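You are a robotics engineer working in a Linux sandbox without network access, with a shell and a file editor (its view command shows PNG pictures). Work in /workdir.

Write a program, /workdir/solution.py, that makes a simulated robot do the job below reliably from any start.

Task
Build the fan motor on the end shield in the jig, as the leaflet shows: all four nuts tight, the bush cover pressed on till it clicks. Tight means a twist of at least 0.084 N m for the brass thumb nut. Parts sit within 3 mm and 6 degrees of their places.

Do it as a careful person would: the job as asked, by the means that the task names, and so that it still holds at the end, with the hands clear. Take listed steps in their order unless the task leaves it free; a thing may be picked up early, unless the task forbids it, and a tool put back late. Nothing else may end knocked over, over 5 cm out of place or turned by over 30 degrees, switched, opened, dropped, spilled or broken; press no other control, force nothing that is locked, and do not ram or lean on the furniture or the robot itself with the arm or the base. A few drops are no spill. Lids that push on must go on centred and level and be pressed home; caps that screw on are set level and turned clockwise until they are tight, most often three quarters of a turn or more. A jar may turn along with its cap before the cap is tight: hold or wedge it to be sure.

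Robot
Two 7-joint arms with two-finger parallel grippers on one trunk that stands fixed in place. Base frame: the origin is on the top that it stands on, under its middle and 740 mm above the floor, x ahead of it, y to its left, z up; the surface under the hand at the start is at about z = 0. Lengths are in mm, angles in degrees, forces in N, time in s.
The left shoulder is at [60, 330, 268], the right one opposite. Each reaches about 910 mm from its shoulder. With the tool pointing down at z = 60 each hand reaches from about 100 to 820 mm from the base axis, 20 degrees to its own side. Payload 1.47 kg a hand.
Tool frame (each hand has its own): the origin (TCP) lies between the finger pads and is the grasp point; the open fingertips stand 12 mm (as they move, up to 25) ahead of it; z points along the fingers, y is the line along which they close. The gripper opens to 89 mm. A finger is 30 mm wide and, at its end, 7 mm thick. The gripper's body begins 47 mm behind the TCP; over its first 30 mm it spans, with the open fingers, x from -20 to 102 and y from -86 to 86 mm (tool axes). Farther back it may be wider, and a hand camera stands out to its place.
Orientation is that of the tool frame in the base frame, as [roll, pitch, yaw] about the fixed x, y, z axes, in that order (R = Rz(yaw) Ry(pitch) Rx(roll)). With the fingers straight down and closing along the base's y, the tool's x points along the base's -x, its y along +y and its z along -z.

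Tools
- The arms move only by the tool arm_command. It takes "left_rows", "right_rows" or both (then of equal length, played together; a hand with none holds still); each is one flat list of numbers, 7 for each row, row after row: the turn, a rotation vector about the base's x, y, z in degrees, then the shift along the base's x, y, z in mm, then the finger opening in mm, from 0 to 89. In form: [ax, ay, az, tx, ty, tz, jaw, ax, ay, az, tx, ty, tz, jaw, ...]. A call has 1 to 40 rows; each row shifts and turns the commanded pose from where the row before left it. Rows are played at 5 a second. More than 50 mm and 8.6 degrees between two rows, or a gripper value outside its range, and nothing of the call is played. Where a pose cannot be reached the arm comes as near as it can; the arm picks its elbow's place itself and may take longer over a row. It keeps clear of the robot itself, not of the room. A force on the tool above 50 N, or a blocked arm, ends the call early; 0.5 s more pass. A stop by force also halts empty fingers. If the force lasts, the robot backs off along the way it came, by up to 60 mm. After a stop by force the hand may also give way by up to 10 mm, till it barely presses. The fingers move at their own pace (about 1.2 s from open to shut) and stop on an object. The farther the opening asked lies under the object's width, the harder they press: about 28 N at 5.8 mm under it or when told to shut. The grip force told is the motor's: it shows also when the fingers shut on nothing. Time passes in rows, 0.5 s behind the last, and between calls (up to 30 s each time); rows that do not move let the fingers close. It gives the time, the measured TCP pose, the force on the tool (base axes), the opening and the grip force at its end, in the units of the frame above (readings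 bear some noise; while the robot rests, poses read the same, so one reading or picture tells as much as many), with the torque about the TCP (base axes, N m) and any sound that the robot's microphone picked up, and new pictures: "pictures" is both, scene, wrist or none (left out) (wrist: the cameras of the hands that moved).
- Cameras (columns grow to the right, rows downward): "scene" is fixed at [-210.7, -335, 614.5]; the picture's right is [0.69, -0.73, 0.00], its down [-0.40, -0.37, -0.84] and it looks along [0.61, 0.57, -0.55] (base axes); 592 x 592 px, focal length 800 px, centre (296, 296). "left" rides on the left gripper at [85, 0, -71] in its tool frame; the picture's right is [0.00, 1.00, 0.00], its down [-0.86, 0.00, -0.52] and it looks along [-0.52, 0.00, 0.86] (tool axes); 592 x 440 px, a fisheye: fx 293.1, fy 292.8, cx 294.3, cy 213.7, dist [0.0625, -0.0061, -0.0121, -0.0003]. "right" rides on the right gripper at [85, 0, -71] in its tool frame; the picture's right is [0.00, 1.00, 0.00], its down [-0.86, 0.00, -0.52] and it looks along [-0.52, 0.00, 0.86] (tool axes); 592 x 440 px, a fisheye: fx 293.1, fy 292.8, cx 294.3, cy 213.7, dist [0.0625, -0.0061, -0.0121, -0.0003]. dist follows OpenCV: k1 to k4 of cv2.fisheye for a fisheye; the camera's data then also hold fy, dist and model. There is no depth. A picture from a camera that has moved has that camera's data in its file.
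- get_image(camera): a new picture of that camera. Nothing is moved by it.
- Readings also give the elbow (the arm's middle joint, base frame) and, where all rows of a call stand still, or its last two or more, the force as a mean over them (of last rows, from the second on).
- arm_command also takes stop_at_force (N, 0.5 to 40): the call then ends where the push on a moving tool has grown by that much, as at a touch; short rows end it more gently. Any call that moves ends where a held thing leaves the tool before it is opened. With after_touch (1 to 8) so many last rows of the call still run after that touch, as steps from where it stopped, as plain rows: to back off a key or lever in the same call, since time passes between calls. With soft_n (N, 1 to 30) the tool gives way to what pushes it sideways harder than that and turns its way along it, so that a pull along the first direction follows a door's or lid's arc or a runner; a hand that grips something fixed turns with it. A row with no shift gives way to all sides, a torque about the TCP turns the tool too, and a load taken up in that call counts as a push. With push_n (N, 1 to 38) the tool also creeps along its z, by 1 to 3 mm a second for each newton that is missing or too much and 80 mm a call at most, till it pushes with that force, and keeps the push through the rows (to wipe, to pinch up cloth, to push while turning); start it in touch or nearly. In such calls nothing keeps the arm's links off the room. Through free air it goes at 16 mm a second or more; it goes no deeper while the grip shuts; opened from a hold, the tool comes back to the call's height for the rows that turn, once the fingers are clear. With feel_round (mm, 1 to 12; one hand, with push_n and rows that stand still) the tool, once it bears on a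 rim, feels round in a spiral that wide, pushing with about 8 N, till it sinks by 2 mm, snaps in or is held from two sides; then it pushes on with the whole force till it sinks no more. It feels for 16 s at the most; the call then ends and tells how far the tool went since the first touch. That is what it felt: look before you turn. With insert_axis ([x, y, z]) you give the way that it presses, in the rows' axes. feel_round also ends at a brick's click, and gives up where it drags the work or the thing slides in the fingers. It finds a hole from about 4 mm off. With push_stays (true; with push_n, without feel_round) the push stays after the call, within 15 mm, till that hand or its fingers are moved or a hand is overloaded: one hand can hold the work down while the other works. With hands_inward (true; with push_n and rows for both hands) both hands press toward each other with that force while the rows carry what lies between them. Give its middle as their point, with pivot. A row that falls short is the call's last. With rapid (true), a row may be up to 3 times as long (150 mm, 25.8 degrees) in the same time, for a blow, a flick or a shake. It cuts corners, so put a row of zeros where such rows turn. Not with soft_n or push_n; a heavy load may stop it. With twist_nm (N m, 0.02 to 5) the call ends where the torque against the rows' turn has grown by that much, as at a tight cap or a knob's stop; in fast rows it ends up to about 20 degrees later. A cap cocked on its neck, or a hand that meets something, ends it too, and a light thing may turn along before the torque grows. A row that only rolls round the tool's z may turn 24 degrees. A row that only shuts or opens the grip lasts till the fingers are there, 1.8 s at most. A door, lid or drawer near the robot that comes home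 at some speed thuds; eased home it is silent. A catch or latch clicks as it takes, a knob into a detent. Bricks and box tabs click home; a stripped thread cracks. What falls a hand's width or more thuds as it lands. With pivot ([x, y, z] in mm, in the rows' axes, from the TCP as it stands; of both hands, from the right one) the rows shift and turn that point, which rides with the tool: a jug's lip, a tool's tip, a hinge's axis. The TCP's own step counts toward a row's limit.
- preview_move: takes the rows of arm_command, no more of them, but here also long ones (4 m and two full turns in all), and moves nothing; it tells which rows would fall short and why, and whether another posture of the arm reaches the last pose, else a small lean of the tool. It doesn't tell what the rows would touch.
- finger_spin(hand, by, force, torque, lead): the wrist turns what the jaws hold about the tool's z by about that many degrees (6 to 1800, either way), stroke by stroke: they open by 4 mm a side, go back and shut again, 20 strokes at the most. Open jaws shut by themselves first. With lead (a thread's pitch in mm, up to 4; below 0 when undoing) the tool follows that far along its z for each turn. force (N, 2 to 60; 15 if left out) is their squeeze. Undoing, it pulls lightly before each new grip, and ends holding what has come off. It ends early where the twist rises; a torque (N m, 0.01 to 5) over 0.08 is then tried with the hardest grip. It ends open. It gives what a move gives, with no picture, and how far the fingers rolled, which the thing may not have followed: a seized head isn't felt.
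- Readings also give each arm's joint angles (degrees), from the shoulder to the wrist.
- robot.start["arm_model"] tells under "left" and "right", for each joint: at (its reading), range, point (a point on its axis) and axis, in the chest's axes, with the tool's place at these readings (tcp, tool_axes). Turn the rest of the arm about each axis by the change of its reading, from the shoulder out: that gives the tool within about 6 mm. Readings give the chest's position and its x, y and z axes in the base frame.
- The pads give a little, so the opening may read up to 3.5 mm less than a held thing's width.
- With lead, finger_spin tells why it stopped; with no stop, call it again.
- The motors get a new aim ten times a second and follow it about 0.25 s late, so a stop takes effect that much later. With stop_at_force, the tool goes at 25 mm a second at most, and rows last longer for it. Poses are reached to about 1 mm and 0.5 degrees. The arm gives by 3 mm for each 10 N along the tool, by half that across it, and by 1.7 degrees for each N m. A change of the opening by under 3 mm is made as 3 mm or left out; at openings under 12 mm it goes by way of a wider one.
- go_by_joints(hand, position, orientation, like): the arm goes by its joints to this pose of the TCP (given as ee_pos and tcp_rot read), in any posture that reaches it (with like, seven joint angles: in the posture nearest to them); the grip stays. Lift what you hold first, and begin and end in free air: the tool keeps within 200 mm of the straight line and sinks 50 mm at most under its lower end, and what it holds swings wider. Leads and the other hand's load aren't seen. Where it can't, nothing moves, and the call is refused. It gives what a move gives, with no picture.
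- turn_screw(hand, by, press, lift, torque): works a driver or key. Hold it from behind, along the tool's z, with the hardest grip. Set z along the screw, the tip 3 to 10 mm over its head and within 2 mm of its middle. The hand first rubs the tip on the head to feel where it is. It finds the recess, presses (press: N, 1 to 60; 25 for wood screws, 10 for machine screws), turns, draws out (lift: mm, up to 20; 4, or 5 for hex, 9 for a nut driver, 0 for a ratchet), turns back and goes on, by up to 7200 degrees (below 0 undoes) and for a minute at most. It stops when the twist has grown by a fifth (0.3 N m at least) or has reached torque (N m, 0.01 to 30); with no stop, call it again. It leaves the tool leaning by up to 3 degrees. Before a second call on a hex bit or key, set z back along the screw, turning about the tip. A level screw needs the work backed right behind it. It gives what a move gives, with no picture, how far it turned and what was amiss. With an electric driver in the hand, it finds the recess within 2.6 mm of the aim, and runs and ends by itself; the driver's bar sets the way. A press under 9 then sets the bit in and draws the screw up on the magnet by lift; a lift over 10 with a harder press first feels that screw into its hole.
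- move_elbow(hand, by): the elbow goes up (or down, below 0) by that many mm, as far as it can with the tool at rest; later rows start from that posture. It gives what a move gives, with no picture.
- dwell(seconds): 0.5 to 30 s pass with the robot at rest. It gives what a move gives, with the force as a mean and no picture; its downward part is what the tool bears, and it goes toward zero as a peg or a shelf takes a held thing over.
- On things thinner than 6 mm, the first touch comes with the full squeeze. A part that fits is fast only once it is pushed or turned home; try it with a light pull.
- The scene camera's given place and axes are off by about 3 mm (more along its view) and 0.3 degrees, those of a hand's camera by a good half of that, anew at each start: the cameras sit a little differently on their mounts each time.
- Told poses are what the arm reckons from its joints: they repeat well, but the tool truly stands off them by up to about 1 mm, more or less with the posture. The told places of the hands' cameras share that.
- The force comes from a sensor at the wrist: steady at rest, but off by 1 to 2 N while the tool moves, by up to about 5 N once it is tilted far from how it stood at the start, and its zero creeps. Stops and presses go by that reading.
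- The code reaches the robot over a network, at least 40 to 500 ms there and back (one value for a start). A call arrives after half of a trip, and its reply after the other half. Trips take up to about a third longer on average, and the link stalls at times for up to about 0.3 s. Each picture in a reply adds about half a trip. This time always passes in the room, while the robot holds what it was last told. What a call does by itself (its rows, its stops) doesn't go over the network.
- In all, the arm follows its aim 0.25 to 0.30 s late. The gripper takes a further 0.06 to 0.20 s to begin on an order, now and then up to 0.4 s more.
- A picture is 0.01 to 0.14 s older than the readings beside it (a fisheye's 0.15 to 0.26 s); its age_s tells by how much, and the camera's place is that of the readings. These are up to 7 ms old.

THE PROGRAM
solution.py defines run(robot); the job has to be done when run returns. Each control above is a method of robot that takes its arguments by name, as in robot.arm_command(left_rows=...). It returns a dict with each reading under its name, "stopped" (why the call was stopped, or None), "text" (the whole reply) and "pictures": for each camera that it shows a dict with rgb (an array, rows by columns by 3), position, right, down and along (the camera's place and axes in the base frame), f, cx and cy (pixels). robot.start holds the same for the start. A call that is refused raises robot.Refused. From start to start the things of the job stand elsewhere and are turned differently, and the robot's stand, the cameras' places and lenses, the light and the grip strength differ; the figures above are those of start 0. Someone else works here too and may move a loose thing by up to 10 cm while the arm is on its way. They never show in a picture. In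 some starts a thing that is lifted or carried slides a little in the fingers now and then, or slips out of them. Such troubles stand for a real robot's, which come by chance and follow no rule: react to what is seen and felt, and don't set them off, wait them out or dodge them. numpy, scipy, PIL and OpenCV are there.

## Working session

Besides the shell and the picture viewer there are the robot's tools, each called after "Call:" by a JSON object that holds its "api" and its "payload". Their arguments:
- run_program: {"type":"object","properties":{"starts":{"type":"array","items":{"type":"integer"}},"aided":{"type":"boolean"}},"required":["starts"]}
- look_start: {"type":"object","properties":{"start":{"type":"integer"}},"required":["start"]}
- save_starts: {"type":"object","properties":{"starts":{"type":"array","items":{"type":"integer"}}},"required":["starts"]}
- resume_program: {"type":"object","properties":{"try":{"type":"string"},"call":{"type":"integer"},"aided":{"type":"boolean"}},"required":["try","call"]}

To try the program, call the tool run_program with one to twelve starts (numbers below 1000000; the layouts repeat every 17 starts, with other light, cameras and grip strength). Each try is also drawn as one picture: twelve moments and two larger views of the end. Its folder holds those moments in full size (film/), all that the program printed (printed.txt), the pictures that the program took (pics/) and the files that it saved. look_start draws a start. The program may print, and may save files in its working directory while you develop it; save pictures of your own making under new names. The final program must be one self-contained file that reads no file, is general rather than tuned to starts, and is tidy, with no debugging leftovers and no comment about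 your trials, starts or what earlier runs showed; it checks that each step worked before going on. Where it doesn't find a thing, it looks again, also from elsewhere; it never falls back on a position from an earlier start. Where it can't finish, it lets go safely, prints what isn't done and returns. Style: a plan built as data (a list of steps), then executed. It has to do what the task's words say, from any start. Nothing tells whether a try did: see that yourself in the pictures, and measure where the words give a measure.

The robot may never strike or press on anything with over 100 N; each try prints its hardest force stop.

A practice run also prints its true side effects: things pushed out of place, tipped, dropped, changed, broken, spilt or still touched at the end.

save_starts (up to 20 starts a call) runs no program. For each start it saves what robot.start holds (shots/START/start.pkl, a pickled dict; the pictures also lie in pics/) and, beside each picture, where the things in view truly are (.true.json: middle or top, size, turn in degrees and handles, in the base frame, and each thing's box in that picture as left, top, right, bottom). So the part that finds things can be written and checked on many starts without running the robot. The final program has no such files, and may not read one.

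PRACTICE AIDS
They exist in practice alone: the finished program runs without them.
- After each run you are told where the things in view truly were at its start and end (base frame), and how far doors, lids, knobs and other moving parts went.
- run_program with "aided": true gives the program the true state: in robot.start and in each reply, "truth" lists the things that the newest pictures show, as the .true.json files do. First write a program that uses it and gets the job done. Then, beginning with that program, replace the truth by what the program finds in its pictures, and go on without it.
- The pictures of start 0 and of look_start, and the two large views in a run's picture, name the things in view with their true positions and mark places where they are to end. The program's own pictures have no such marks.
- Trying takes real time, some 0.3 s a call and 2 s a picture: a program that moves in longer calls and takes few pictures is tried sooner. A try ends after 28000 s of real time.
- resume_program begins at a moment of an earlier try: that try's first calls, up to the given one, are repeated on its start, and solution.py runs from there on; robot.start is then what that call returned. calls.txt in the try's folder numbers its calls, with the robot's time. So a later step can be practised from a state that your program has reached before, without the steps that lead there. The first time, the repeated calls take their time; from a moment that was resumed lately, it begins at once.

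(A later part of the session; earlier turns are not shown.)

```bash
cd /workdir; wc -l src/*.py; awk 'length>120' src/*.py; cat src/f_job.py
```

```text
  226 src/a_geometry.py
  130 src/b_models.py
  331 src/c_vision.py
  265 src/d_arm.py
  205 src/e_bench.py
  431 src/f_job.py
 1588 total
        things = sorted(things, key=lambda thing: (not thing.floor, not thing.upright, apart(thing.pose, self.motor.pose)))
# ---------------------------------------------------------------- the job

GIVE = 0.25                 # how far the arm gives along the tool, in mm for each newton


class Job:
    def __init__(self, robot):
        self.arms = self.left, self.right = Arm(robot, "left"), Arm(robot, "right")
        self.troubles = (Trouble, robot.Refused)
        self.bench = None
        self.last_seen = frame((300, 0, 0))
        self.vain_searches = 0

    # ------------------------------------------------------------ looking round

    def survey(self, parts):
        """Finds the jig, the leaflet and the parts."""
        shots = {arm: [] for arm in self.arms}
        self.bench = Bench(self.arms, *self.find_furniture(shots), parts)
        for arm in self.arms:
            homes = [arm.pose_at(azimuth * arm.side, 260, 340) for azimuth in range(60, -46, -15)]
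            arm.home = next((pose for pose in homes if self.bench.admits(arm, pose, 88, 40)), arm.pose)
            self.park(arm)
        for arm in self.arms:
            outward = [(azimuth * arm.side, radius, 300, 0, 15)
                       for radius, azimuth in product((330, 260), range(35, -16, -10))]
            shots[arm] += self.shoot(arm, outward, 40)
            of_jig = [shot for twist in (-90, 0, 90) for shot in self.shoot_jig(arm, twist)]
            arm.calibrate(of_jig, self.bench.motor)
            shots[arm] += of_jig
        views = [View(*shot, arm.mount) for arm in self.arms for shot in shots[arm]]
        nearest = min(views, key=lambda view: norm(view.tool[:3, 3] - self.bench.motor.middle))
        self.bench.motor = nearest.fit(self.bench.motor, (3, 3, 0, 0, 0, 1), [nearest.hand])[0]
        self.bench.notice(views)

    def find_furniture(self, shots):
        """The poses of the jig and the leaflet, as seen from high above. An arm stretches as it turns
        inward, which keeps its elbow off the walls."""
        for arm in (self.right, self.left):
            arm.rise(max(5, 345 - arm.pose[2, 3]), 40)
            arm.go_by_joints(arm.pose_at(-15 * arm.side, 270, 340))
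        for azimuths in ((60, 15), (75, 40, 0)):
            for arm, azimuth in product(self.arms, azimuths):
                with suppress(*self.troubles):
                    arm.go_by_joints(arm.pose_at(-azimuth * arm.side, 310 + 1.5 * azimuth, 300, 0, 15))
                shots[arm].append(arm.shoot())
            views = [View(*shot, arm.mount) for arm in self.arms for shot in shots[arm]]
            jig = find_jig(views)
            leaflet = None if jig is None else find_leaflet(views, jig)
            if leaflet is not None:
                return jig, leaflet
        raise Trouble("the jig and the leaflet are not in sight")

    def shoot(self, arm, stances, margin):
        """A shot from the first of these stances that leaves the open hand that much room, as a list."""
        for pose in (arm.pose_at(*stance) for stance in stances):
            if arm.reaches(pose, 3) and self.bench.admits(arm, pose, 88, margin) and self.can_go(arm, 88, pose):
                with suppress(*self.troubles):
                    self.travel(arm, pose, 88)
                    return [arm.shoot()]
        return []

    def shoot_jig(self, arm, twist):
        azimuth, distance = arm.stance(self.bench.motor.pose)[:2]
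        radii = sorted(range(280, 581, 20), key=lambda radius: abs(radius - distance))
        return self.shoot(arm, [(azimuth, radius, 175, twist) for radius in radii], 15)

    def find(self, part):
        """The loose things of that kind. Where none is known, looks round the bench and at the rack's posts."""
        bench = self.bench
        outlooks = [(arm, (azimuth, 330, 280, twist, 10)) for twist in (0, 70, -70)
                    for arm in self.arms for azimuth in range(-90 + twist // 5, 91, 36)]
        outlooks.sort(key=lambda outlook: apart(outlook[0].pose_at(*outlook[1]), self.last_seen))
        for arm, stance in outlooks:
            if bench.of_kind(part):
                break
            for shot in self.shoot(arm, [stance], 30):
                bench.notice([View(*shot, arm.mount)])
        if not bench.of_kind(part):
            self.vain_searches += 1
            bench.loose += [ring for ring in bench.rings if ring.part is part]
        if self.vain_searches > 2:
            raise Impasse(f"the {part.name} is not to be seen")
        return bench.of_kind(part) or self.find(part)

    # ------------------------------------------------------------ getting about

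    def go(self, arm, goal):
        if arm.elbow_aside > 50:
            arm.raise_elbow()
        with suppress(arm.robot.Refused):
            for route in self.bench.routes(arm, arm.pose, goal, arm.width, arm.hold):
                if arm.previews(arm.swing(*route), arm.jaw):
                    return arm.sweep(route)
        arm.barred.append(goal)
        raise Trouble(f"the {arm.name} arm has no clear way")

    def park(self, arm):
        if stride(arm.pose, arm.home) > 10:
            self.go(arm, arm.home)

    def make_way(self, arm):
        for other in self.arms:
            if other is not arm:
                self.park(other)

    def can_go(self, arm, opening, *goals):
        """Whether the robot says that an arm gets through these poses; the answer is kept for the last one."""
        if any(stride(goals[-1], pose) < 15 for pose in arm.allowed):
            return True
        self.make_way(arm)
        passes = arm.previews(arm.swing(*map(arm.stance, (arm.pose, *goals))), min(opening, 88))
        (arm.allowed if passes else arm.barred).append(goals[-1])
        return passes

    def travel(self, arm, goal, opening=None):
        self.make_way(arm)
        if opening and abs(opening - arm.jaw) > 1:
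            arm.grip(opening)
        self.go(arm, goal)

    # ------------------------------------------------------------ taking and setting down

    def choose(self, arms, things, step):
        for thing, move in islice(self.bench.moves(arms, things, step), 200):
            clear = above(move.grasp, move.hold)
            ways = ((raised(clear, 75), clear, move.grasp), (raised(move.release, 75), move.release))
            opening = move.hold.width + OPENING
            if self.bench.connects(thing, move) and all(self.can_go(move.arm, opening, *way) for way in ways):
                return thing, move
        raise Trouble(f"the {step.part.name} is out of reach")

    def approach(self, step):
        """Goes over a part of the kind needed, until a picture from there shows exactly where it is."""
        thing = None
        for _ in range(6):
            seen_before = thing is not None
            if not seen_before:
                thing, move = self.choose(self.arms, self.find(step.part), step)
            self.last_seen = thing.pose
            self.travel(move.arm, above(move.grasp, move.hold), move.hold.width + OPENING)
            thing = self.bench.inspect(move.arm.look(), thing)
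            if thing is not None:
                thing, move = self.choose([move.arm], [thing], step)
                if seen_before or stride(move.arm.pose, above(move.grasp, move.hold)) < 60:
                    return thing, move
        raise Trouble(f"the {step.part.name} is not clearly seen")

    def fetch(self, step):
        """Gets a part upright into a hand that reaches its seat, shifting it or standing it up first if need be."""
        for _ in range(8):
            thing, move = self.approach(step)
            if not self.take(thing, move):
                continue
            if move.hold.useful and thing.upright:
                return move
            self.set_down(move.arm, move.release)
        raise Trouble(f"the {step.part.name} does not come to stand")

    def take(self, thing, move):
        """Picks a thing up. A nut that turns out to be the other way round is left for another grasp."""
        arm, hold = move.arm, move.hold
        clear = above(move.grasp, hold)
        self.travel(arm, clear, hold.width + OPENING)
        try:
            if not arm.follow([move.grasp], 4, touch=5):
                raise Trouble(f"the fingers met something at the {thing.part.name}")
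            if thing.part is NUT and hold.useful and not thing.ends_known:
                nut = replace(hold.load.moved(move.grasp), ends_known=True)
                if hollowness(arm.look(), nut) > 0.3:
                    self.bench.loose[self.bench.loose.index(thing)] = nut.flipped()
                    return False
            if thing.bounds[1][2] < thing.floor + 8:
                arm.follow([raised(move.grasp, -4)], 0.7, touch=3)
            self.bench.loose.remove(thing)
            if not arm.close_on(hold):
                raise Trouble(f"the fingers did not close on the {thing.part.name}")
            off = (inv(arm.pose) @ move.grasp)[:3, 3] * (1, 0, 1)
            arm.hold = replace(arm.hold, load=hold.load.moved(frame(off)))
            return True
        finally:
            arm.follow([clear], 8)

    def check_load(self, arm):
        """Looks whether the held thing has slid down in the fingers, and returns the picture."""
        view = arm.look()
        seen, _ = view.fit(arm.load, (0.3, 0.3, 3, 0, 0, 0), [view.hand], arm.pose)
        slide = (seen.middle - arm.load.middle) @ arm.pose[:3, 2]
        if slide > 1.5:
            arm.hold = replace(arm.hold, load=arm.hold.load.moved(frame((0, 0, slide))))
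        return view

    def set_down(self, arm, release):
        self.travel(arm, raised(release, 30))
        if arm.follow([raised(release, 8)], 5, touch=4):
            arm.follow([raised(release, -3)], 0.7, touch=2)
        self.bench.loose.append(arm.let_go(OPENING).settled())
        self.last_seen = release
        arm.rise(45, 8)

    # ------------------------------------------------------------ fitting

    def fit(self, step):
        """Fetches a part and fits it. Where it does not go in, it is tried again from another side;
        where it gets loose over the motor, it is taken anew at its seat."""
        move = self.fetch(step)
        arm, hold = move.arm, move.arm.hold
        arm.snapped = False
        others = [pose for pose in self.bench.seatings(arm, hold, step, 3) if turn_between(pose, move.release) > 45]
        lower = self.insert
        for release in (move.release, move.release, *others[:1], move.release):
            if not arm.hold and not self.retake(arm, hold, release, step):
                raise Trouble(f"the {step.part.name} has dropped over the motor")
            try:
                if lower(arm, release, step):
                    step.finish(self, arm, step)
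                    self.bench.build(step)
                    return self.withdraw(arm)
            except self.troubles as trouble:
                if arm.hold or apart(arm.pose, release) > 50:
                    raise
                print(f"Taking it anew: {trouble}.")
                arm.grip(max(arm.jaw, hold.width + step.slack))
                lower = self.work_in
            self.withdraw(arm)
        if not arm.hold:
            self.retake(arm, hold, move.release, step)
        raise Trouble(f"the {step.part.name} does not go down into its seat")

    def retake(self, arm, hold, release, step):
        """Closes the fingers over a part's seat, which centres it if it is there. Tells whether it is."""
        grasp = raised(self.seated(hold, release, step), max(step.rest, step.drop))
        openings = [hold.width + slack for slack in (18, 12)
                    if Body(hand_shape(round(hold.width + slack)), raised(grasp, 2)).clears(self.bench.motor, 1)]
        over = raised(grasp, max(self.bench.motor.bounds[1][2], step.mouth + step.part.height) + 45 - grasp[2, 3])
        self.travel(arm, over, max([hold.width + step.slack, *openings]))
        arm.follow([grasp], 3, touch=4)
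        return arm.close_on(hold, max(hold.width - 6, 0))

    def withdraw(self, arm):
        """Rises until the fingers and what they hold are over the motor's top."""
        lowest = min(arm.pose[2, 3] - 25, arm.load.bounds[0][2] if arm.hold else np.inf)
        if lowest < self.bench.motor.bounds[1][2] + 15:
            arm.rise(self.bench.motor.bounds[1][2] + 20 - lowest, 8)

    def height(self, arm, step):
        """How far the held part's foot is over its seat."""
        return arm.load.pose[2, 3] - apply(self.bench.motor.pose, step.seat)[2]

    def seated(self, hold, near, step):
        """The hand's pose with a part in its seat, square with the jig and turned about as that pose."""
        jig = self.bench.motor.pose
        facing = bearing(near[:3, 1]) + 90
        facing -= wrap(facing - bearing(jig[:3, 0]), 90)
        return hold.bringing(apply(jig, step.seat), facing, hold.upright_lean)

    def way_in(self, arm, release, step):
        """Looks at the motor from close by, and returns the hand's way down from where the held part first
        meets it. A part that goes over the shaft meets the shaft where that leans."""
        bench = self.bench
        self.travel(arm, bench.lookout(release, arm.hold))
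        view = self.check_load(arm)
        blockers = [view.hand, arm.load]
        bench.motor, share = view.fit(bench.motor, (1.2, 1.2, 0, 0, 0, 0.5), blockers)
        if share < 0.3:
            raise Trouble("the motor is not clearly seen")
        seated = self.seated(arm.hold, release, step)
        entry, bottom = raised(seated, step.mouth - step.seat[2]), raised(seated, step.drop or -3)
        if not step.sway:
            return entry, bottom
        aside = find_tip(view, bench.motor.pose, step.sway, blockers)
        return aside @ entry, aside @ raised(entry, -4), raised(entry, -11), bottom

    def insert(self, arm, release, step):
        """Lowers the held part, feeling round where it is held up. Tells whether it has come to its seat."""
        entry, *way, bottom = self.way_in(arm, release, step)
        arm.follow([raised(entry, arm.pose[2, 3] - entry[2, 3])])
        if not arm.follow([raised(entry, 4)], 5, touch=4):
            return False
        for reach in (2.5, 3.5, 4, None):
            if arm.follow([*way, bottom], 1.5, touch=4) or self.height(arm, step) < step.rest + 1.2 or not reach:
                break
            arm.rest(3, push_n=step.force, feel_round=reach)
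            if self.height(arm, step) < step.rest + 1.2:
                break
            way = [pose for pose in way if pose[2, 3] < arm.pose[2, 3] - 3][-1:]
            if not way:
                bottom = raised(arm.pose, bottom[2, 3] - arm.pose[2, 3])
        return (self.height(arm, step) < max(step.rest, step.drop) + 2.5
                and apart(arm.pose, self.seated(arm.hold, release, step)) < 7)

    def work_in(self, arm, release, step):
        """Pushes in a part that is about its seat already."""
        arm.rest(3, push_n=step.force, feel_round=2.5)
        return True

    def release(self, arm, step):
        arm.let_go(step.slack)

    def touch_top(self, arm, step, opening):
        """Lets the part go and sets the fingertips on its top. Returns the hand's height for when it is home."""
        arm.rise(GIVE * max(arm.borne, 0), 2)
        arm.let_go(step.slack)
        home = apply(self.bench.motor.pose, step.seat)[2] + step.part.height + reach_of_tips(opening)
        arm.rise(home + 9 - arm.pose[2, 3], 8)
        arm.grip(opening)
        arm.follow([raised(arm.pose, -11)], 1, touch=4)
        return home

    def pat_down(self, arm, step):
        home = self.touch_top(arm, step, 19)
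        if arm.pose[2, 3] > home + 2.5:
            arm.rest(6, push_n=10)
        if arm.pose[2, 3] > home + 2.5:
            raise Trouble(f"the {step.part.name} does not lie flat")

    def press_home(self, arm, step):
        home = self.touch_top(arm, step, 12)
        for force in (25, 38, 38):
            arm.rest(6, push_n=force)
            if arm.pose[2, 3] < home + 1.5:
                return
        raise Trouble(f"the {step.part.name} does not go home")

    def snap_on(self, arm, step):
        self.touch_top(arm, step, 16)
        for force in (15, 25, 32, 38, 38):
            arm.rest(6, push_n=force)
            if arm.snapped:
                return
        raise Impasse(f"the {step.part.name} does not click")

    def screw_tight(self, arm, step):
        """Spins a nut down. Where the spinning leaves the arm askew, the hand rises off the nut and comes anew."""
        seated = self.seated(arm.hold, arm.pose, step)
        arm.hold = None
        for _ in range(8):
            stopped = arm.read(arm.robot.finger_spin(hand=arm.name, by=1800, lead=0.7, torque=0.12))["stopped"]
            arm.jaw = arm.width
            if stopped and "torque asked for" in stopped:
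                return
            if arm.width < 10:
                raise Trouble(f"the {step.part.name} is not on its stud")
            if stopped or arm.elbow_aside > 60:
                grasp = raised(seated, max(arm.pose[2, 3] - seated[2, 3], 0))
                arm.grip(20)
                self.withdraw(arm)
                self.go(arm, raised(grasp, 55))
                arm.follow([grasp], 4, touch=4)
        raise Impasse(f"the {step.part.name} does not get tight")

    # ------------------------------------------------------------ when something goes wrong

    def recover(self):
        """Gets the hands clear, and sets down what they still hold."""
        for arm in self.arms:
            if stride(arm.pose, arm.home) > 10 and apart(arm.pose, self.bench.motor.pose) < 70:
                self.withdraw(arm)
            if arm.hold:
                arm.hold = replace(arm.hold, useful=False)
                for release in islice(self.bench.settings(arm, arm.hold, arm.load), 30):
                    if self.can_go(arm, arm.hold.width + OPENING, raised(release, 60), release):
                        self.set_down(arm, release)
                        break
                else:
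                    raise Trouble(f"there is no room to set down the {arm.hold.load.part.name}")

    def carry_out(self, step):
        """Fits a part, with fresh tries where something goes wrong."""
        self.vain_searches = 0
        for tries_left in reversed(range(9)):
            for arm in self.arms if tries_left % 3 == 2 else ():
                arm.allowed, arm.barred = [], []
            try:
                self.recover()
                return self.fit(step)
            except self.troubles as trouble:
                if not tries_left:
                    raise
                print(f"Trying again: {trouble}.")

    def leave(self):
        """Sets down what is still held, and parks the arms as far as they can be."""
        with suppress(*self.troubles):
            self.recover()
        for arm in self.arms:
            with suppress(*self.troubles):
                self.park(arm)


@dataclass(frozen=True)
class Step:
    part: Part
    seat: tuple             # where its foot ends, in the jig's axes
    mouth: float            # the height of its foot when it first meets the motor
    finish: object          # what is done once it is lowered
    sway: float = 0         # how far aside the shaft's tip may lean, if it goes over the shaft
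    rest: float = 0         # how far over its seat it comes to rest by itself
    drop: float = 0         # how far over its seat it is let go, where the fingers have no room
    force: float = 8        # with which it is pushed in
    slack: float = 6        # how far the fingers open


PLAN = [
    Step(CAPACITOR, (46, 0, 24), 34.5, Job.release),
    Step(BUSH, (0, 0, 25), 29, Job.press_home, force=20),
    Step(FELT, (0, 0, 29), 38, Job.pat_down),
    Step(STATOR, (0, 0, 32), 87, Job.release),
    Step(ROTOR, (0, 0, 26.5), 73, Job.release, slack=10),
    Step(SPACER, (0, 0, 65), 126.5, Job.release, sway=3.7, drop=6),
    Step(WASHER, (0, 0, 77), 126.5, Job.release, sway=3.7),
    Step(FRONT_SHIELD, (0, 0, 64), 109.5, Job.release, sway=3.7),
    *(Step(NUT, (*STUDS[stud], 84), 95, Job.screw_tight, rest=4.5) for stud in (0, 2, 1, 3)),
    Step(BUSH, (0, 0, 85), 126.5, Job.press_home, sway=3.7, force=20),
    Step(FELT, (0, 0, 89), 98, Job.pat_down),
    Step(COVER, (0, 0, 84), 110, Job.snap_on, sway=1, rest=4),
    Step(COLLAR, (0, 0, 101), 126.5, Job.release, sway=1),
]


def run(robot):
    job, steps = Job(robot), list(PLAN)
    try:
        job.survey([step.part for step in steps])
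        while steps:
            job.carry_out(steps[0])
            del steps[0]
    except (Impasse, *job.troubles) as trouble:
        print(f"Stopped: {trouble}. Not fitted: {', '.join(step.part.name for step in steps)}.")
    if all(arm.home is not None for arm in job.arms):
        job.leave()
```

```bash
cd /workdir; cat src/d_arm.py src/e_bench.py
```

```text
# ---------------------------------------------------------------- the arms

@dataclass(frozen=True, eq=False)
class Hold:
    """A thing in the fingers."""
    load: Thing             # in tool axes
    width: float
    lean: float             # of the hand, when the thing is as it was found
    useful: bool            # it can be fitted or stood up from this hold, not only shifted

    @property
    def upright_lean(self):
        axis = self.load.pose[:3, 2]
        return bearing((-axis[2], axis[0]))

    def bringing(self, place, facing, lean):
        """The hand's pose with the thing's foot over a place, and its lowest point at that height."""
        turned = hand_pose((0, 0, 0), facing, lean)
        thing = self.load.moved(turned)
        return frame(np.subtract(place, (*thing.pose[:2, 3], thing.bounds[0][2]))) @ turned


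def hold_of(thing, turn, lean, aside, depth, useful, cramped):
    """The hold with the hand turned so far from the thing's long way, and the thing so far from the
    pads' middle line and their end. The pads stay clear of the bench, which may leave the hold shallow."""
    part = thing.part
    bulk = wireframe(part.shape[-1:] if part is ROTOR and thing.upright else part.shape[:1])
    height = part.grip + depth if thing.upright else bulk[:, 2].mean()
    way = thing.pose[:3, 2 if thing.lying else 1]
    hand = hand_pose(apply(thing.pose, (0, 0, height)), bearing(way) + turn, lean)
    width = np.ptp(apply(inv(hand) @ thing.pose, bulk)[:, 1])
    tips = reach_of_tips(width)
    hand = hand @ frame((-aside, 0, depth - tips))
    lowest = thing.floor + 2.2 if thing.floor else 1.8
    lift = max(0, lowest - apply(hand, [(-15, 0, tips), (15, 0, tips)])[:, 2].min())
    load = thing.moved(inv(raised(hand, lift)))
    most = 8 if thing.lying and not aside else 4 if cramped else 2.5
    return Hold(load, width, lean, useful) if np.ptp(load.points[:, 1]) < 70 and (useful or lift < most) else None


def holds(thing, useful, cramped=False):
    """Ways to take a thing as it rests, the handiest first. In a cramped spot it may be held less deep,
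    and a small one that lies on its side across its corners."""
    turns = (0, 180, 90, 270) if thing.lying else (0, 90) if thing.part.symmetry == 180 else (0,)
    if cramped and thing.lying and thing.part.height < 20:
        turns += (45, 135, 225, 315)
    if not useful:
        leans = sorted(range(-40, 51, 10), key=abs)
        asides = (0, -5, 5, -10.5, 10.5) if cramped else (0, -10.5, 10.5)
        ways = [(turn, lean, aside, 5) for lean in leans for turn in turns
                for aside in sorted(asides, key=lambda aside: abs(aside + 0.4 * lean))]
    elif thing.upright:
        ways = [(turn, 0, 0, 0) for turn in turns]
    else:
        ways = [(0, -20, 0, 8) if thing.part is ROTOR else (0, 0, -11, 8)]
    return [hold for way in ways if (hold := hold_of(thing, *way, useful, cramped))]


class Arm:
    """A stance of an arm is the azimuth and the radius of the TCP from the arm's base, its height,
    the twist of the hand from that azimuth, and the hand's lean. Its pose is the one measured;
    its aim is the one commanded, from which rows count."""

    def __init__(self, robot, name):
        self.robot, self.name = robot, name
        self.side = 1 if name == "left" else -1
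        self.base = np.array([60, 330 * self.side, 0])
        self.mount = CAMERA
        self.home = None
        self.hold = None
        self.jaw = 88
        self.snapped = False    # a snap has been heard since this was last cleared
        self.allowed = []       # poses that the robot has said that the arm reaches
        self.barred = []        # poses that the arm has turned out not to reach
        self.read(robot.start)

    def read(self, reply):
        turn = Rotation.from_euler("xyz", reply[f"{self.name}_tcp_rot"], degrees=True)
        self.pose = self.aim = frame(reply[f"{self.name}_ee_pos"], turn.as_rotvec(degrees=True))
        self.width = reply[f"{self.name}_width"]
        self.squeeze = reply[f"{self.name}_finger_force"]
        self.joints = reply[f"{self.name}_joint angles"]
        self.elbow = reply[f"{self.name}_elbow"]
        self.borne = reply[f"{self.name}_contact_force"][2]
        self.snapped |= "snap" in str(reply.get("heard"))
        return reply

    @property
    def load(self):
        return self.hold.load.moved(self.pose)

    @property
    def elbow_aside(self):
        """How far the elbow stands out of the upright plane through the shoulder and the wrist."""
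        return abs(np.cross(unit((apply(self.pose, WRIST_POINT) - self.base) * (1, 1, 0)), self.elbow - self.base)[2])

    def pose_at(self, azimuth, radius, height, twist=0, lean=0):
        return hand_pose(self.base + radius * heading(azimuth) + (0, 0, height), azimuth + twist, lean)

    def stance(self, pose):
        way = pose[:3, 3] - self.base
        twist = wrap(bearing(pose[:3, 1]) + 90 - bearing(way))
        if pose is self.pose:
            twist += 360 * round((self.side * self.joints[6] - twist) / 360)
        return np.array([bearing(way), norm(way[:2]), way[2], twist, bearing((-pose[2, 2], pose[2, 0]))])

    def swing(self, *stances):
        """Poses along the way through these stances."""
        return [self.pose_at(*stance) for start, end in pairwise(stances) for stance in np.linspace(start, end, 12)]

    def stretches_to(self, pose, margin=0):
        to_shoulder = apply(inv(pose), self.base + SHOULDER) - WRIST_POINT
        span = np.hypot(norm(to_shoulder[:2]) - CRANK, to_shoulder[2])
        return apply(pose, WRIST_POINT)[2] > 85 and 104 + 3 * margin < span < 635

    def reaches(self, pose, margin):
        azimuth, _, _, twist, _ = self.stance(pose)
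        behind_post = any(x < 50 and y * self.side < 0 for x, y, _ in apply(pose, [(0, 0, 0), WRIST_POINT]))
        from_other_base = apply(pose, [WRIST_POINT, CAMERA[:3, 3]]) - self.base * (1, -1, 1)
        return (abs(azimuth) < 170 and abs(twist) <= 145 - 2 * margin and not behind_post
                and norm(from_other_base[:, :2], axis=1).min() > min(130 * margin - 195, 210)
                and self.stretches_to(pose, margin) and all(stride(pose, other) > 5 for other in self.barred))

    def posture(self, pose):
        """The joint angles that give a pose with the elbow straight up."""
        tool = pose[:3, [2, 1, 0]] * (1, -1, 1)
        wrist = apply(pose, WRIST_POINT) - self.base - SHOULDER
        ahead = wrist
        for _ in range(10):
            point = wrist - CRANK * unit(ahead - tool[:, 0] * (ahead @ tool[:, 0]))
            azimuth, slope, span = bearing(point), bearing((norm(point[:2]), point[2])), norm(point)
            upper = slope + corner(UPPER_ARM, span, FOREARM) + 10.2
            lower = slope - corner(FOREARM, span, UPPER_ARM) - 12.7
            forearm = Rotation.from_euler("ZY", (azimuth, -lower), degrees=True).as_matrix()
            ahead = forearm[:, 0]
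        roll, bend, spin = Rotation.from_matrix(forearm.T @ tool).as_euler("XYX", degrees=True)
        return [-self.side * azimuth, 90 - upper, 0, upper - lower, -self.side * roll, bend, -self.side * spin]

    def elbow_at(self, pose):
        """About where the elbow stands when it is straight up."""
        wrist = apply(pose, WRIST_POINT) - self.base - SHOULDER
        span = norm(wrist[:2]) - CRANK, wrist[2]
        ahead, up, _ = UPPER_ARM * heading(bearing(span) + corner(UPPER_ARM, norm(span), FOREARM))
        return self.base + SHOULDER + ahead * heading(bearing(wrist)) + (0, 0, up)

    def rows(self, poses, opening):
        """The argument that takes this arm through the poses."""
        rows = [[*Rotation.from_matrix(end[:3, :3] @ start[:3, :3].T).as_rotvec(degrees=True),
                 *(end - start)[:3, 3], opening] for start, end in pairwise([self.aim, *poses])]
        return {f"{self.name}_rows": np.round(rows, 3).ravel().tolist()}

    def previews(self, poses, opening):
        """Whether the robot says that it can go through these poses."""
        picks = np.linspace(0, len(poses) - 1, min(len(poses), 40)).round().astype(int)
        reply = self.robot.preview_move(**self.rows([poses[pick] for pick in picks], opening))
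        return "fall short" not in reply["text"]

    def check(self, reply):
        """Reads a move's reply, and finds out whether the held thing has slipped: out of the fingers,
        or so far down that they have caught a narrower piece of it."""
        self.read(reply)
        if self.hold and (self.width < self.hold.width - 5 or self.squeeze < 0.3):
            load, caught = self.hold.load, self.width > 10 and self.squeeze > 10
            self.hold = replace(self.hold, load=load.moved(frame((0, 0, 15))), width=self.width) if caught else None
            raise Trouble(f"the {load.part.name} has slipped")
        return reply

    def play(self, poses, **options):
        reply = self.check(self.robot.arm_command(**self.rows(poses, self.jaw), **options))
        if not reply["stopped"] and "push_n" not in options and stride(self.pose, poses[-1]) < 2.5:
            self.aim = poses[-1]
        return reply

    def rest(self, rows, **options):
        return self.play([self.aim] * rows, **options)

    def follow(self, poses, step=40, touch=None):
        """Goes along the poses. Tells whether it came to their end without a touch of that force."""
        options = {"stop_at_force": touch} if touch else {}
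        for _ in range(5):
            poses = glide([self.aim, *poses], step)[1:]
            stopped = self.play(poses[:40], **options)["stopped"]
            if stopped and "left the tool" not in stopped:
                if touch:
                    return False
                raise Trouble(f"the {self.name} arm was stopped: {stopped}")
            if not stopped and len(poses) <= 40 and stride(self.pose, poses[-1]) < 5:
                return True
            poses = poses[np.argmin([stride(self.pose, pose) for pose in poses[:40]]):]
        self.barred.append(poses[-1])
        raise Trouble(f"the {self.name} arm does not get there")

    def rise(self, height, step=15):
        self.follow([raised(self.aim, height)], step)

    def grip(self, opening):
        self.jaw = min(opening, 88)
        self.rest(1)

    def close(self, opening):
        """Shuts the fingers on a thing, and waits until they are at rest."""
        self.grip(opening)
        for _ in range(5):
            before = self.width
            self.rest(3)
            if abs(self.width - before) < 0.7:
                return

    def close_on(self, hold, opening=0):
        """Takes that hold, if the fingers come to rest on a thing of its width. If not, they open again."""
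        before = self.jaw
        self.close(hold.width - 2.2 if hold.load.part is FELT else opening)
        least = hold.width - 4.5 if hold.useful else 0.55 * hold.width
        if least < self.width < hold.width + 2.5 and self.squeeze > 0.3:
            self.hold = replace(hold, width=min(hold.width, self.width + 2))
        else:
            self.grip(before)
        return self.hold is not None

    def let_go(self, slack):
        thing, width, self.hold = self.load, self.hold.width, None
        self.grip(width + slack)
        return thing

    def raise_elbow(self):
        self.check(self.robot.move_elbow(hand=self.name, by=200))

    def go_by_joints(self, pose):
        orientation = Rotation.from_matrix(pose[:3, :3]).as_euler("xyz", degrees=True)
        reply = self.check(self.robot.go_by_joints(hand=self.name, position=pose[:3, 3].tolist(),
                                                   orientation=orientation.tolist(), like=self.posture(pose)))
        if stride(self.pose, pose) > 15:
            raise Trouble(f"the {self.name} arm was stopped: {reply['stopped']}")
        if stride(self.pose, pose) < 2.5:
            self.aim = pose

    def sweep(self, stances):
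        """Goes through the stances. Where the hand turns, it goes by the joints, so that the elbow stays up,
        in hops short enough to keep to the way."""
        for start, end in pairwise(stances):
            azimuth, radius, height, twist, lean = abs(end - start)
            if azimuth + twist + lean > 12:
                leaning = max(abs(start[4]), abs(end[4]))
                hops = max(azimuth / 60, np.hypot(radius, height) / 130, twist * leaning / 1700, lean / 20)
                for stance in np.linspace(start, end, int(hops) + 2)[1:]:
                    self.go_by_joints(self.pose_at(*stance))
            elif stride(self.pose, self.pose_at(*end)) > 2:
                self.follow([self.pose_at(*end)])

    def shoot(self):
        return self.rest(2, pictures="wrist")["pictures"][self.name], self.pose, self.width

    def look(self):
        return View(*self.shoot(), self.mount)

    def calibrate(self, shots, jig):
        """Finds how the camera sits on its mount: what that is off by shifts the jig another way in each shot."""
        for spread in (4, 3, 1.5):
            effects, shifts = [0.05 * np.eye(5)], [np.zeros(5)]
            for view in (View(*shot, self.mount) for shot in shots):
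                seen, share = view.fit(jig, (spread, spread, spread, 0, 0, 1), [view.hand])
                effects.append(share ** 2 * np.c_[view.tool[:3, :3], np.eye(3, 2)])
                shifts.append(share ** 2 * (seen.pose - jig.pose)[:3, 3])
            error = np.linalg.lstsq(np.vstack(effects), np.concatenate(shifts), rcond=None)[0]
            self.mount, jig = frame(-error[:3]) @ self.mount, jig.moved(frame((*error[3:], 0)))
# ---------------------------------------------------------------- the bench, and ways to move about on it

WRIST = (Round(60, -60, 200),)
ELBOW = 105                 # the room that an elbow needs round it
OPENING = 12                # how much wider than a thing the fingers come down on it


@dataclass(frozen=True, eq=False)
class Move:
    """An arm takes a thing at one pose and lets it go at another."""
    arm: Arm
    hold: Hold
    grasp: np.ndarray
    release: np.ndarray


def exists(options):
    return any(True for _ in options)


def above(grasp, hold):
    """The grasp, drawn back until the fingers are well clear of the thing."""
    return grasp @ frame((0, 0, hold.load.bounds[0][2] - 55))


class Bench:
    """Keeps track of what stands where."""

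    def __init__(self, arms, jig, leaflet, parts):
        self.arms = arms
        places = ((ROBOT, np.eye(4)), (RACK + WALLS + BEYOND_BENCH, jig), (LEAFLET, leaflet))
        self.room = [Body((solid,), pose) for shape, pose in places for solid in shape]
        self.walls = Body(WALLS, jig)
        self.motor = Body(JIG + REAR_SHIELD, jig)
        self.rings = [Thing(part.shape, jig @ frame(place), part) for part, place in RINGS_ON_POSTS]
        self.loose = list(self.rings)
        self.unfitted = list(parts)

    def of_kind(self, part):
        return [thing for thing in self.loose if thing.part is part]

    def missing(self):
        parts = list(self.unfitted)
        for thing in self.loose:
            if thing.part in parts:
                parts.remove(thing.part)
        return parts

    def notice(self, views):
        """Forgets the things that these pictures show to be gone, and adds the missing ones that they show."""
        searches = [Search(view, [*self.room, self.motor, *self.rings]) for view in views]
        self.loose = [thing for thing in self.loose if not any(search.misses(thing) for search in searches)]
        self.loose += identify(searches, self.missing(), self.loose)

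    def inspect(self, view, thing):
        """Where exactly a thing is, by a picture from close by; None if it is not there."""
        self.loose.remove(thing)
        if not thing.on_post:
            self.notice([view])
        near = [new for new in self.of_kind(thing.part) if norm((new.middle - thing.middle)[:2]) < 20]
        roughly, score = examine(view, near[0] if near else thing, thing)
        if score < (0.5 if thing.on_post else 0.3):
            return None
        seen, _ = examine(view, roughly, thing)
        if seen.lying:
            seen = max(seen.twins(), key=lambda twin: twin.pose[:3, 2] @ thing.pose[:3, 2])
        seen = replace(seen, ends_known=thing.ends_known and seen.pose[:3, 2] @ thing.pose[:3, 2] > 0.8)
        self.loose = [other for other in self.loose if other not in near[:1]] + [seen]
        return seen

    def build(self, step):
        shape = self.motor.shape + tuple(solid.shifted(*step.seat) for solid in step.part.shape)
        self.motor = Body(shape, self.motor.pose)
        self.unfitted.remove(step.part)

    def is_clear(self, movers, margin, but=None):
        bodies = [body for body in (self.motor, *self.loose, *self.room) if body is not but]
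        return all(mover.clears(body, margin) for mover in movers for body in bodies)

    def admits(self, arm, pose, opening, margin, but=None):
        """Whether an arm may have its hand at that pose."""
        movers = [Body(hand_shape(round(opening)), pose)]
        wrist = apply(pose, WRIST_POINT)
        if wrist[2] < 200:
            movers.append(Body(WRIST, frame(wrist)))
        return (movers[0].bounds[0][2] > 1 and self.walls.distance(arm.elbow_at(pose)) > ELBOW
                and self.is_clear(movers, margin, but))

    def routes(self, arm, origin, goal, opening, hold, but=None):
        """Clear ways between two poses as lists of stances: up, across and down, the lowest first. They keep
        further off things away from their ends."""
        start, end = arm.stance(origin), arm.stance(goal)

        def passable(pose):
            margin = min(12, 1.5 + 0.2 * min(apart(pose, other) + 2 * turn_between(pose, other)
                                             for other in (origin, goal)))
            loads = [hold.load.moved(pose)] if hold else []
            return (arm.stretches_to(pose) and self.admits(arm, pose, opening, margin, but)
                    and self.is_clear(loads, margin, but) and all(load.bounds[0][2] > margin for load in loads))

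        def climb(stance, height, detour, low):
            azimuth, radius, z, twist, lean = stance
            bend = (azimuth, detour, z, twist, lean) if low else (azimuth, radius, max(z, height), twist, lean)
            top = (azimuth, detour or radius, max(z, height), twist, min(lean, 0) if detour is None else 0)
            return [stance, np.array(bend), np.array(top)]

        def routes_by(*manner):
            for height in range(max(60, int(min(start[2], end[2]))), 370, 25):
                stances = climb(start, height, *manner) + climb(end, height, *manner)[::-1]
                if all(arm.stretches_to(pose, 14) for pose in arm.swing(*stances[2:4])) and all(
                        passable(pose) for pose in glide(arm.swing(*stances), 15) if stride(pose, origin) > 20):
                    yield stances

        for detour, low in ((None, False), (0, False), (250, False), (400, False), (400, True), (300, True)):
            yield from islice(routes_by(detour, low), 0, 5, 4)

    def grasps(self, arm, thing, hold, margin):
        """The clear poses in which an arm gets this hold of a thing, the least twisted first."""
        poses = [twin.pose @ inv(hold.load.pose) for twin in thing.twins()]
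        for grasp in sorted(poses, key=lambda pose: abs(arm.stance(pose)[3])):
            way = glide([grasp, above(grasp, hold), raised(above(grasp, hold), 75)], 20)
            if arm.reaches(above(grasp, hold), margin) and all(
                    arm.reaches(pose, margin) and self.admits(arm, pose, hold.width + OPENING, margin, thing)
                    for pose in way):
                yield grasp

    def lookout(self, release, hold):
        """The pose over the motor from which the camera sees both the held thing and its seat."""
        rise = self.motor.bounds[1][2] + 20 - hold.load.moved(release).bounds[0][2]
        return raised(release, rise) @ frame((-hold.width / 2 - 10, 0, 0))

    def seatings(self, arm, hold, step, margin):
        """The clear poses in which an arm has the held part in its seat."""
        jig = self.motor.pose
        poses = [hold.bringing(apply(jig, step.seat), bearing(jig[:3, 0]) + facing, 0)
                 for facing in range(0, 360, 90)]
        for release in sorted(poses, key=lambda pose: abs(arm.stance(pose)[3])):
            if abs(wrap(bearing((inv(jig) @ release @ hold.load.pose)[:3, 0]), step.part.symmetry or 1)) > 10:
                continue
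            way = (release, raised(release, 50), self.lookout(release, hold))
            hand = Body(hand_shape(round(hold.width + step.slack)), raised(release, step.drop + 2))
            if hand.clears(self.motor, 0.5) and all(
                    arm.reaches(pose, margin) and self.admits(arm, pose, hold.width + OPENING, margin, self.motor)
                    for pose in way):
                yield release

    def fitters(self, step, margin):
        """The arms and holds that get a standing part into its seat."""
        ways = product(self.arms, holds(step.part.resting()[0][0], True))
        return [(arm, hold) for arm, hold in ways if exists(self.seatings(arm, hold, step, margin))]

    def settings(self, arm, hold, thing):
        """The clear poses in which an arm sets the held thing down, tipped up if the hold allows."""
        tips = hold.useful and not thing.upright
        lean = hold.lean if not tips else hold.upright_lean if thing.part is ROTOR else 68
        twists = (60, -60, 90, -90) if tips else (0, 45, -45, 90, -90, 120, -120)
        spots = product(range(-90, 91, 8), range(400 if tips else 280, 530, 40))
        for azimuth, radius in sorted(spots, key=lambda spot: apart(arm.pose_at(*spot, 0), thing.pose)):
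            spot = arm.pose_at(azimuth, radius, 0)[:3, 3]
            patch = Body((Round(hold.width / 2, 0, 150),), frame(spot))
            if not (self.is_clear([patch], 30, thing) and all(patch.clears(body, 60) for body in self.room)):
                continue
            for twist in twists:
                release = hold.bringing(spot, azimuth + twist, lean)
                release = raised(release, max(0, 1.5 - Body(hand_shape(18), release).bounds[0][2]))
                if self.is_clear([hold.load.moved(release).settled()], 20, thing) and all(
                        arm.reaches(pose, 10) and self.admits(arm, pose, hold.width + OPENING, 10, thing)
                        for pose in (release, raised(release, 30))):
                    yield release

    def is_handy(self, thing, fitters):
        """Whether an arm can take a thing a stage further from there."""
        ways = fitters if thing.upright else product(self.arms, holds(thing, True))
        return any(exists(self.grasps(arm, thing, hold, 10)) for arm, hold in ways)

    def connects(self, thing, move):
        """Whether the arm has a clear way to a thing, and on from there with it."""
        arm, hold = move.arm, move.hold
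        clear = above(move.grasp, hold)
        goal = self.lookout(move.release, hold) if hold.useful and thing.upright else raised(move.release, 30)
        return (exists(self.routes(arm, arm.pose, clear, hold.width + OPENING, None))
                and exists(self.routes(arm, clear, goal, hold.width, hold, thing)))

    def moves(self, arms, things, step):
        """The ways to get one of these things a stage nearer to its seat, the best first. Of like things,
        the one nearest to the motor is taken first, before the motor grows in its way."""
        roomy = self.fitters(step, 3)
        fitters = roomy or self.fitters(step, 2)
        if not fitters:
            raise Trouble(f"the seat of the {step.part.name} is out of reach")
        things = sorted(things, key=lambda thing: (not thing.floor, not thing.upright, apart(thing.pose, self.motor.pose)))
        for thing, (useful, margin) in product(things, (*product((True, False), (10, 3)), (True, 2), (False, 2))):
            ends = (thing.pose, self.motor.pose)
            handiest = sorted(arms, key=lambda arm: sum(abs(arm.stance(pose)[1] - 400) for pose in ends))
            for hold, arm in product(holds(thing, useful, cramped=margin < 3), handiest):
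                for grasp in islice(self.grasps(arm, thing, hold, margin), 2):
                    if useful and thing.upright:
                        releases = self.seatings(arm, hold, step, margin if roomy else 2)
                    else:
                        releases = (release for release in self.settings(arm, hold, thing)
                                    if self.is_handy(hold.load.moved(release).settled(), fitters))
                    for release in islice(releases, 4):
                        yield thing, Move(arm, hold, grasp, release)
                        if not arm.reaches(grasp, margin):
                            break
```

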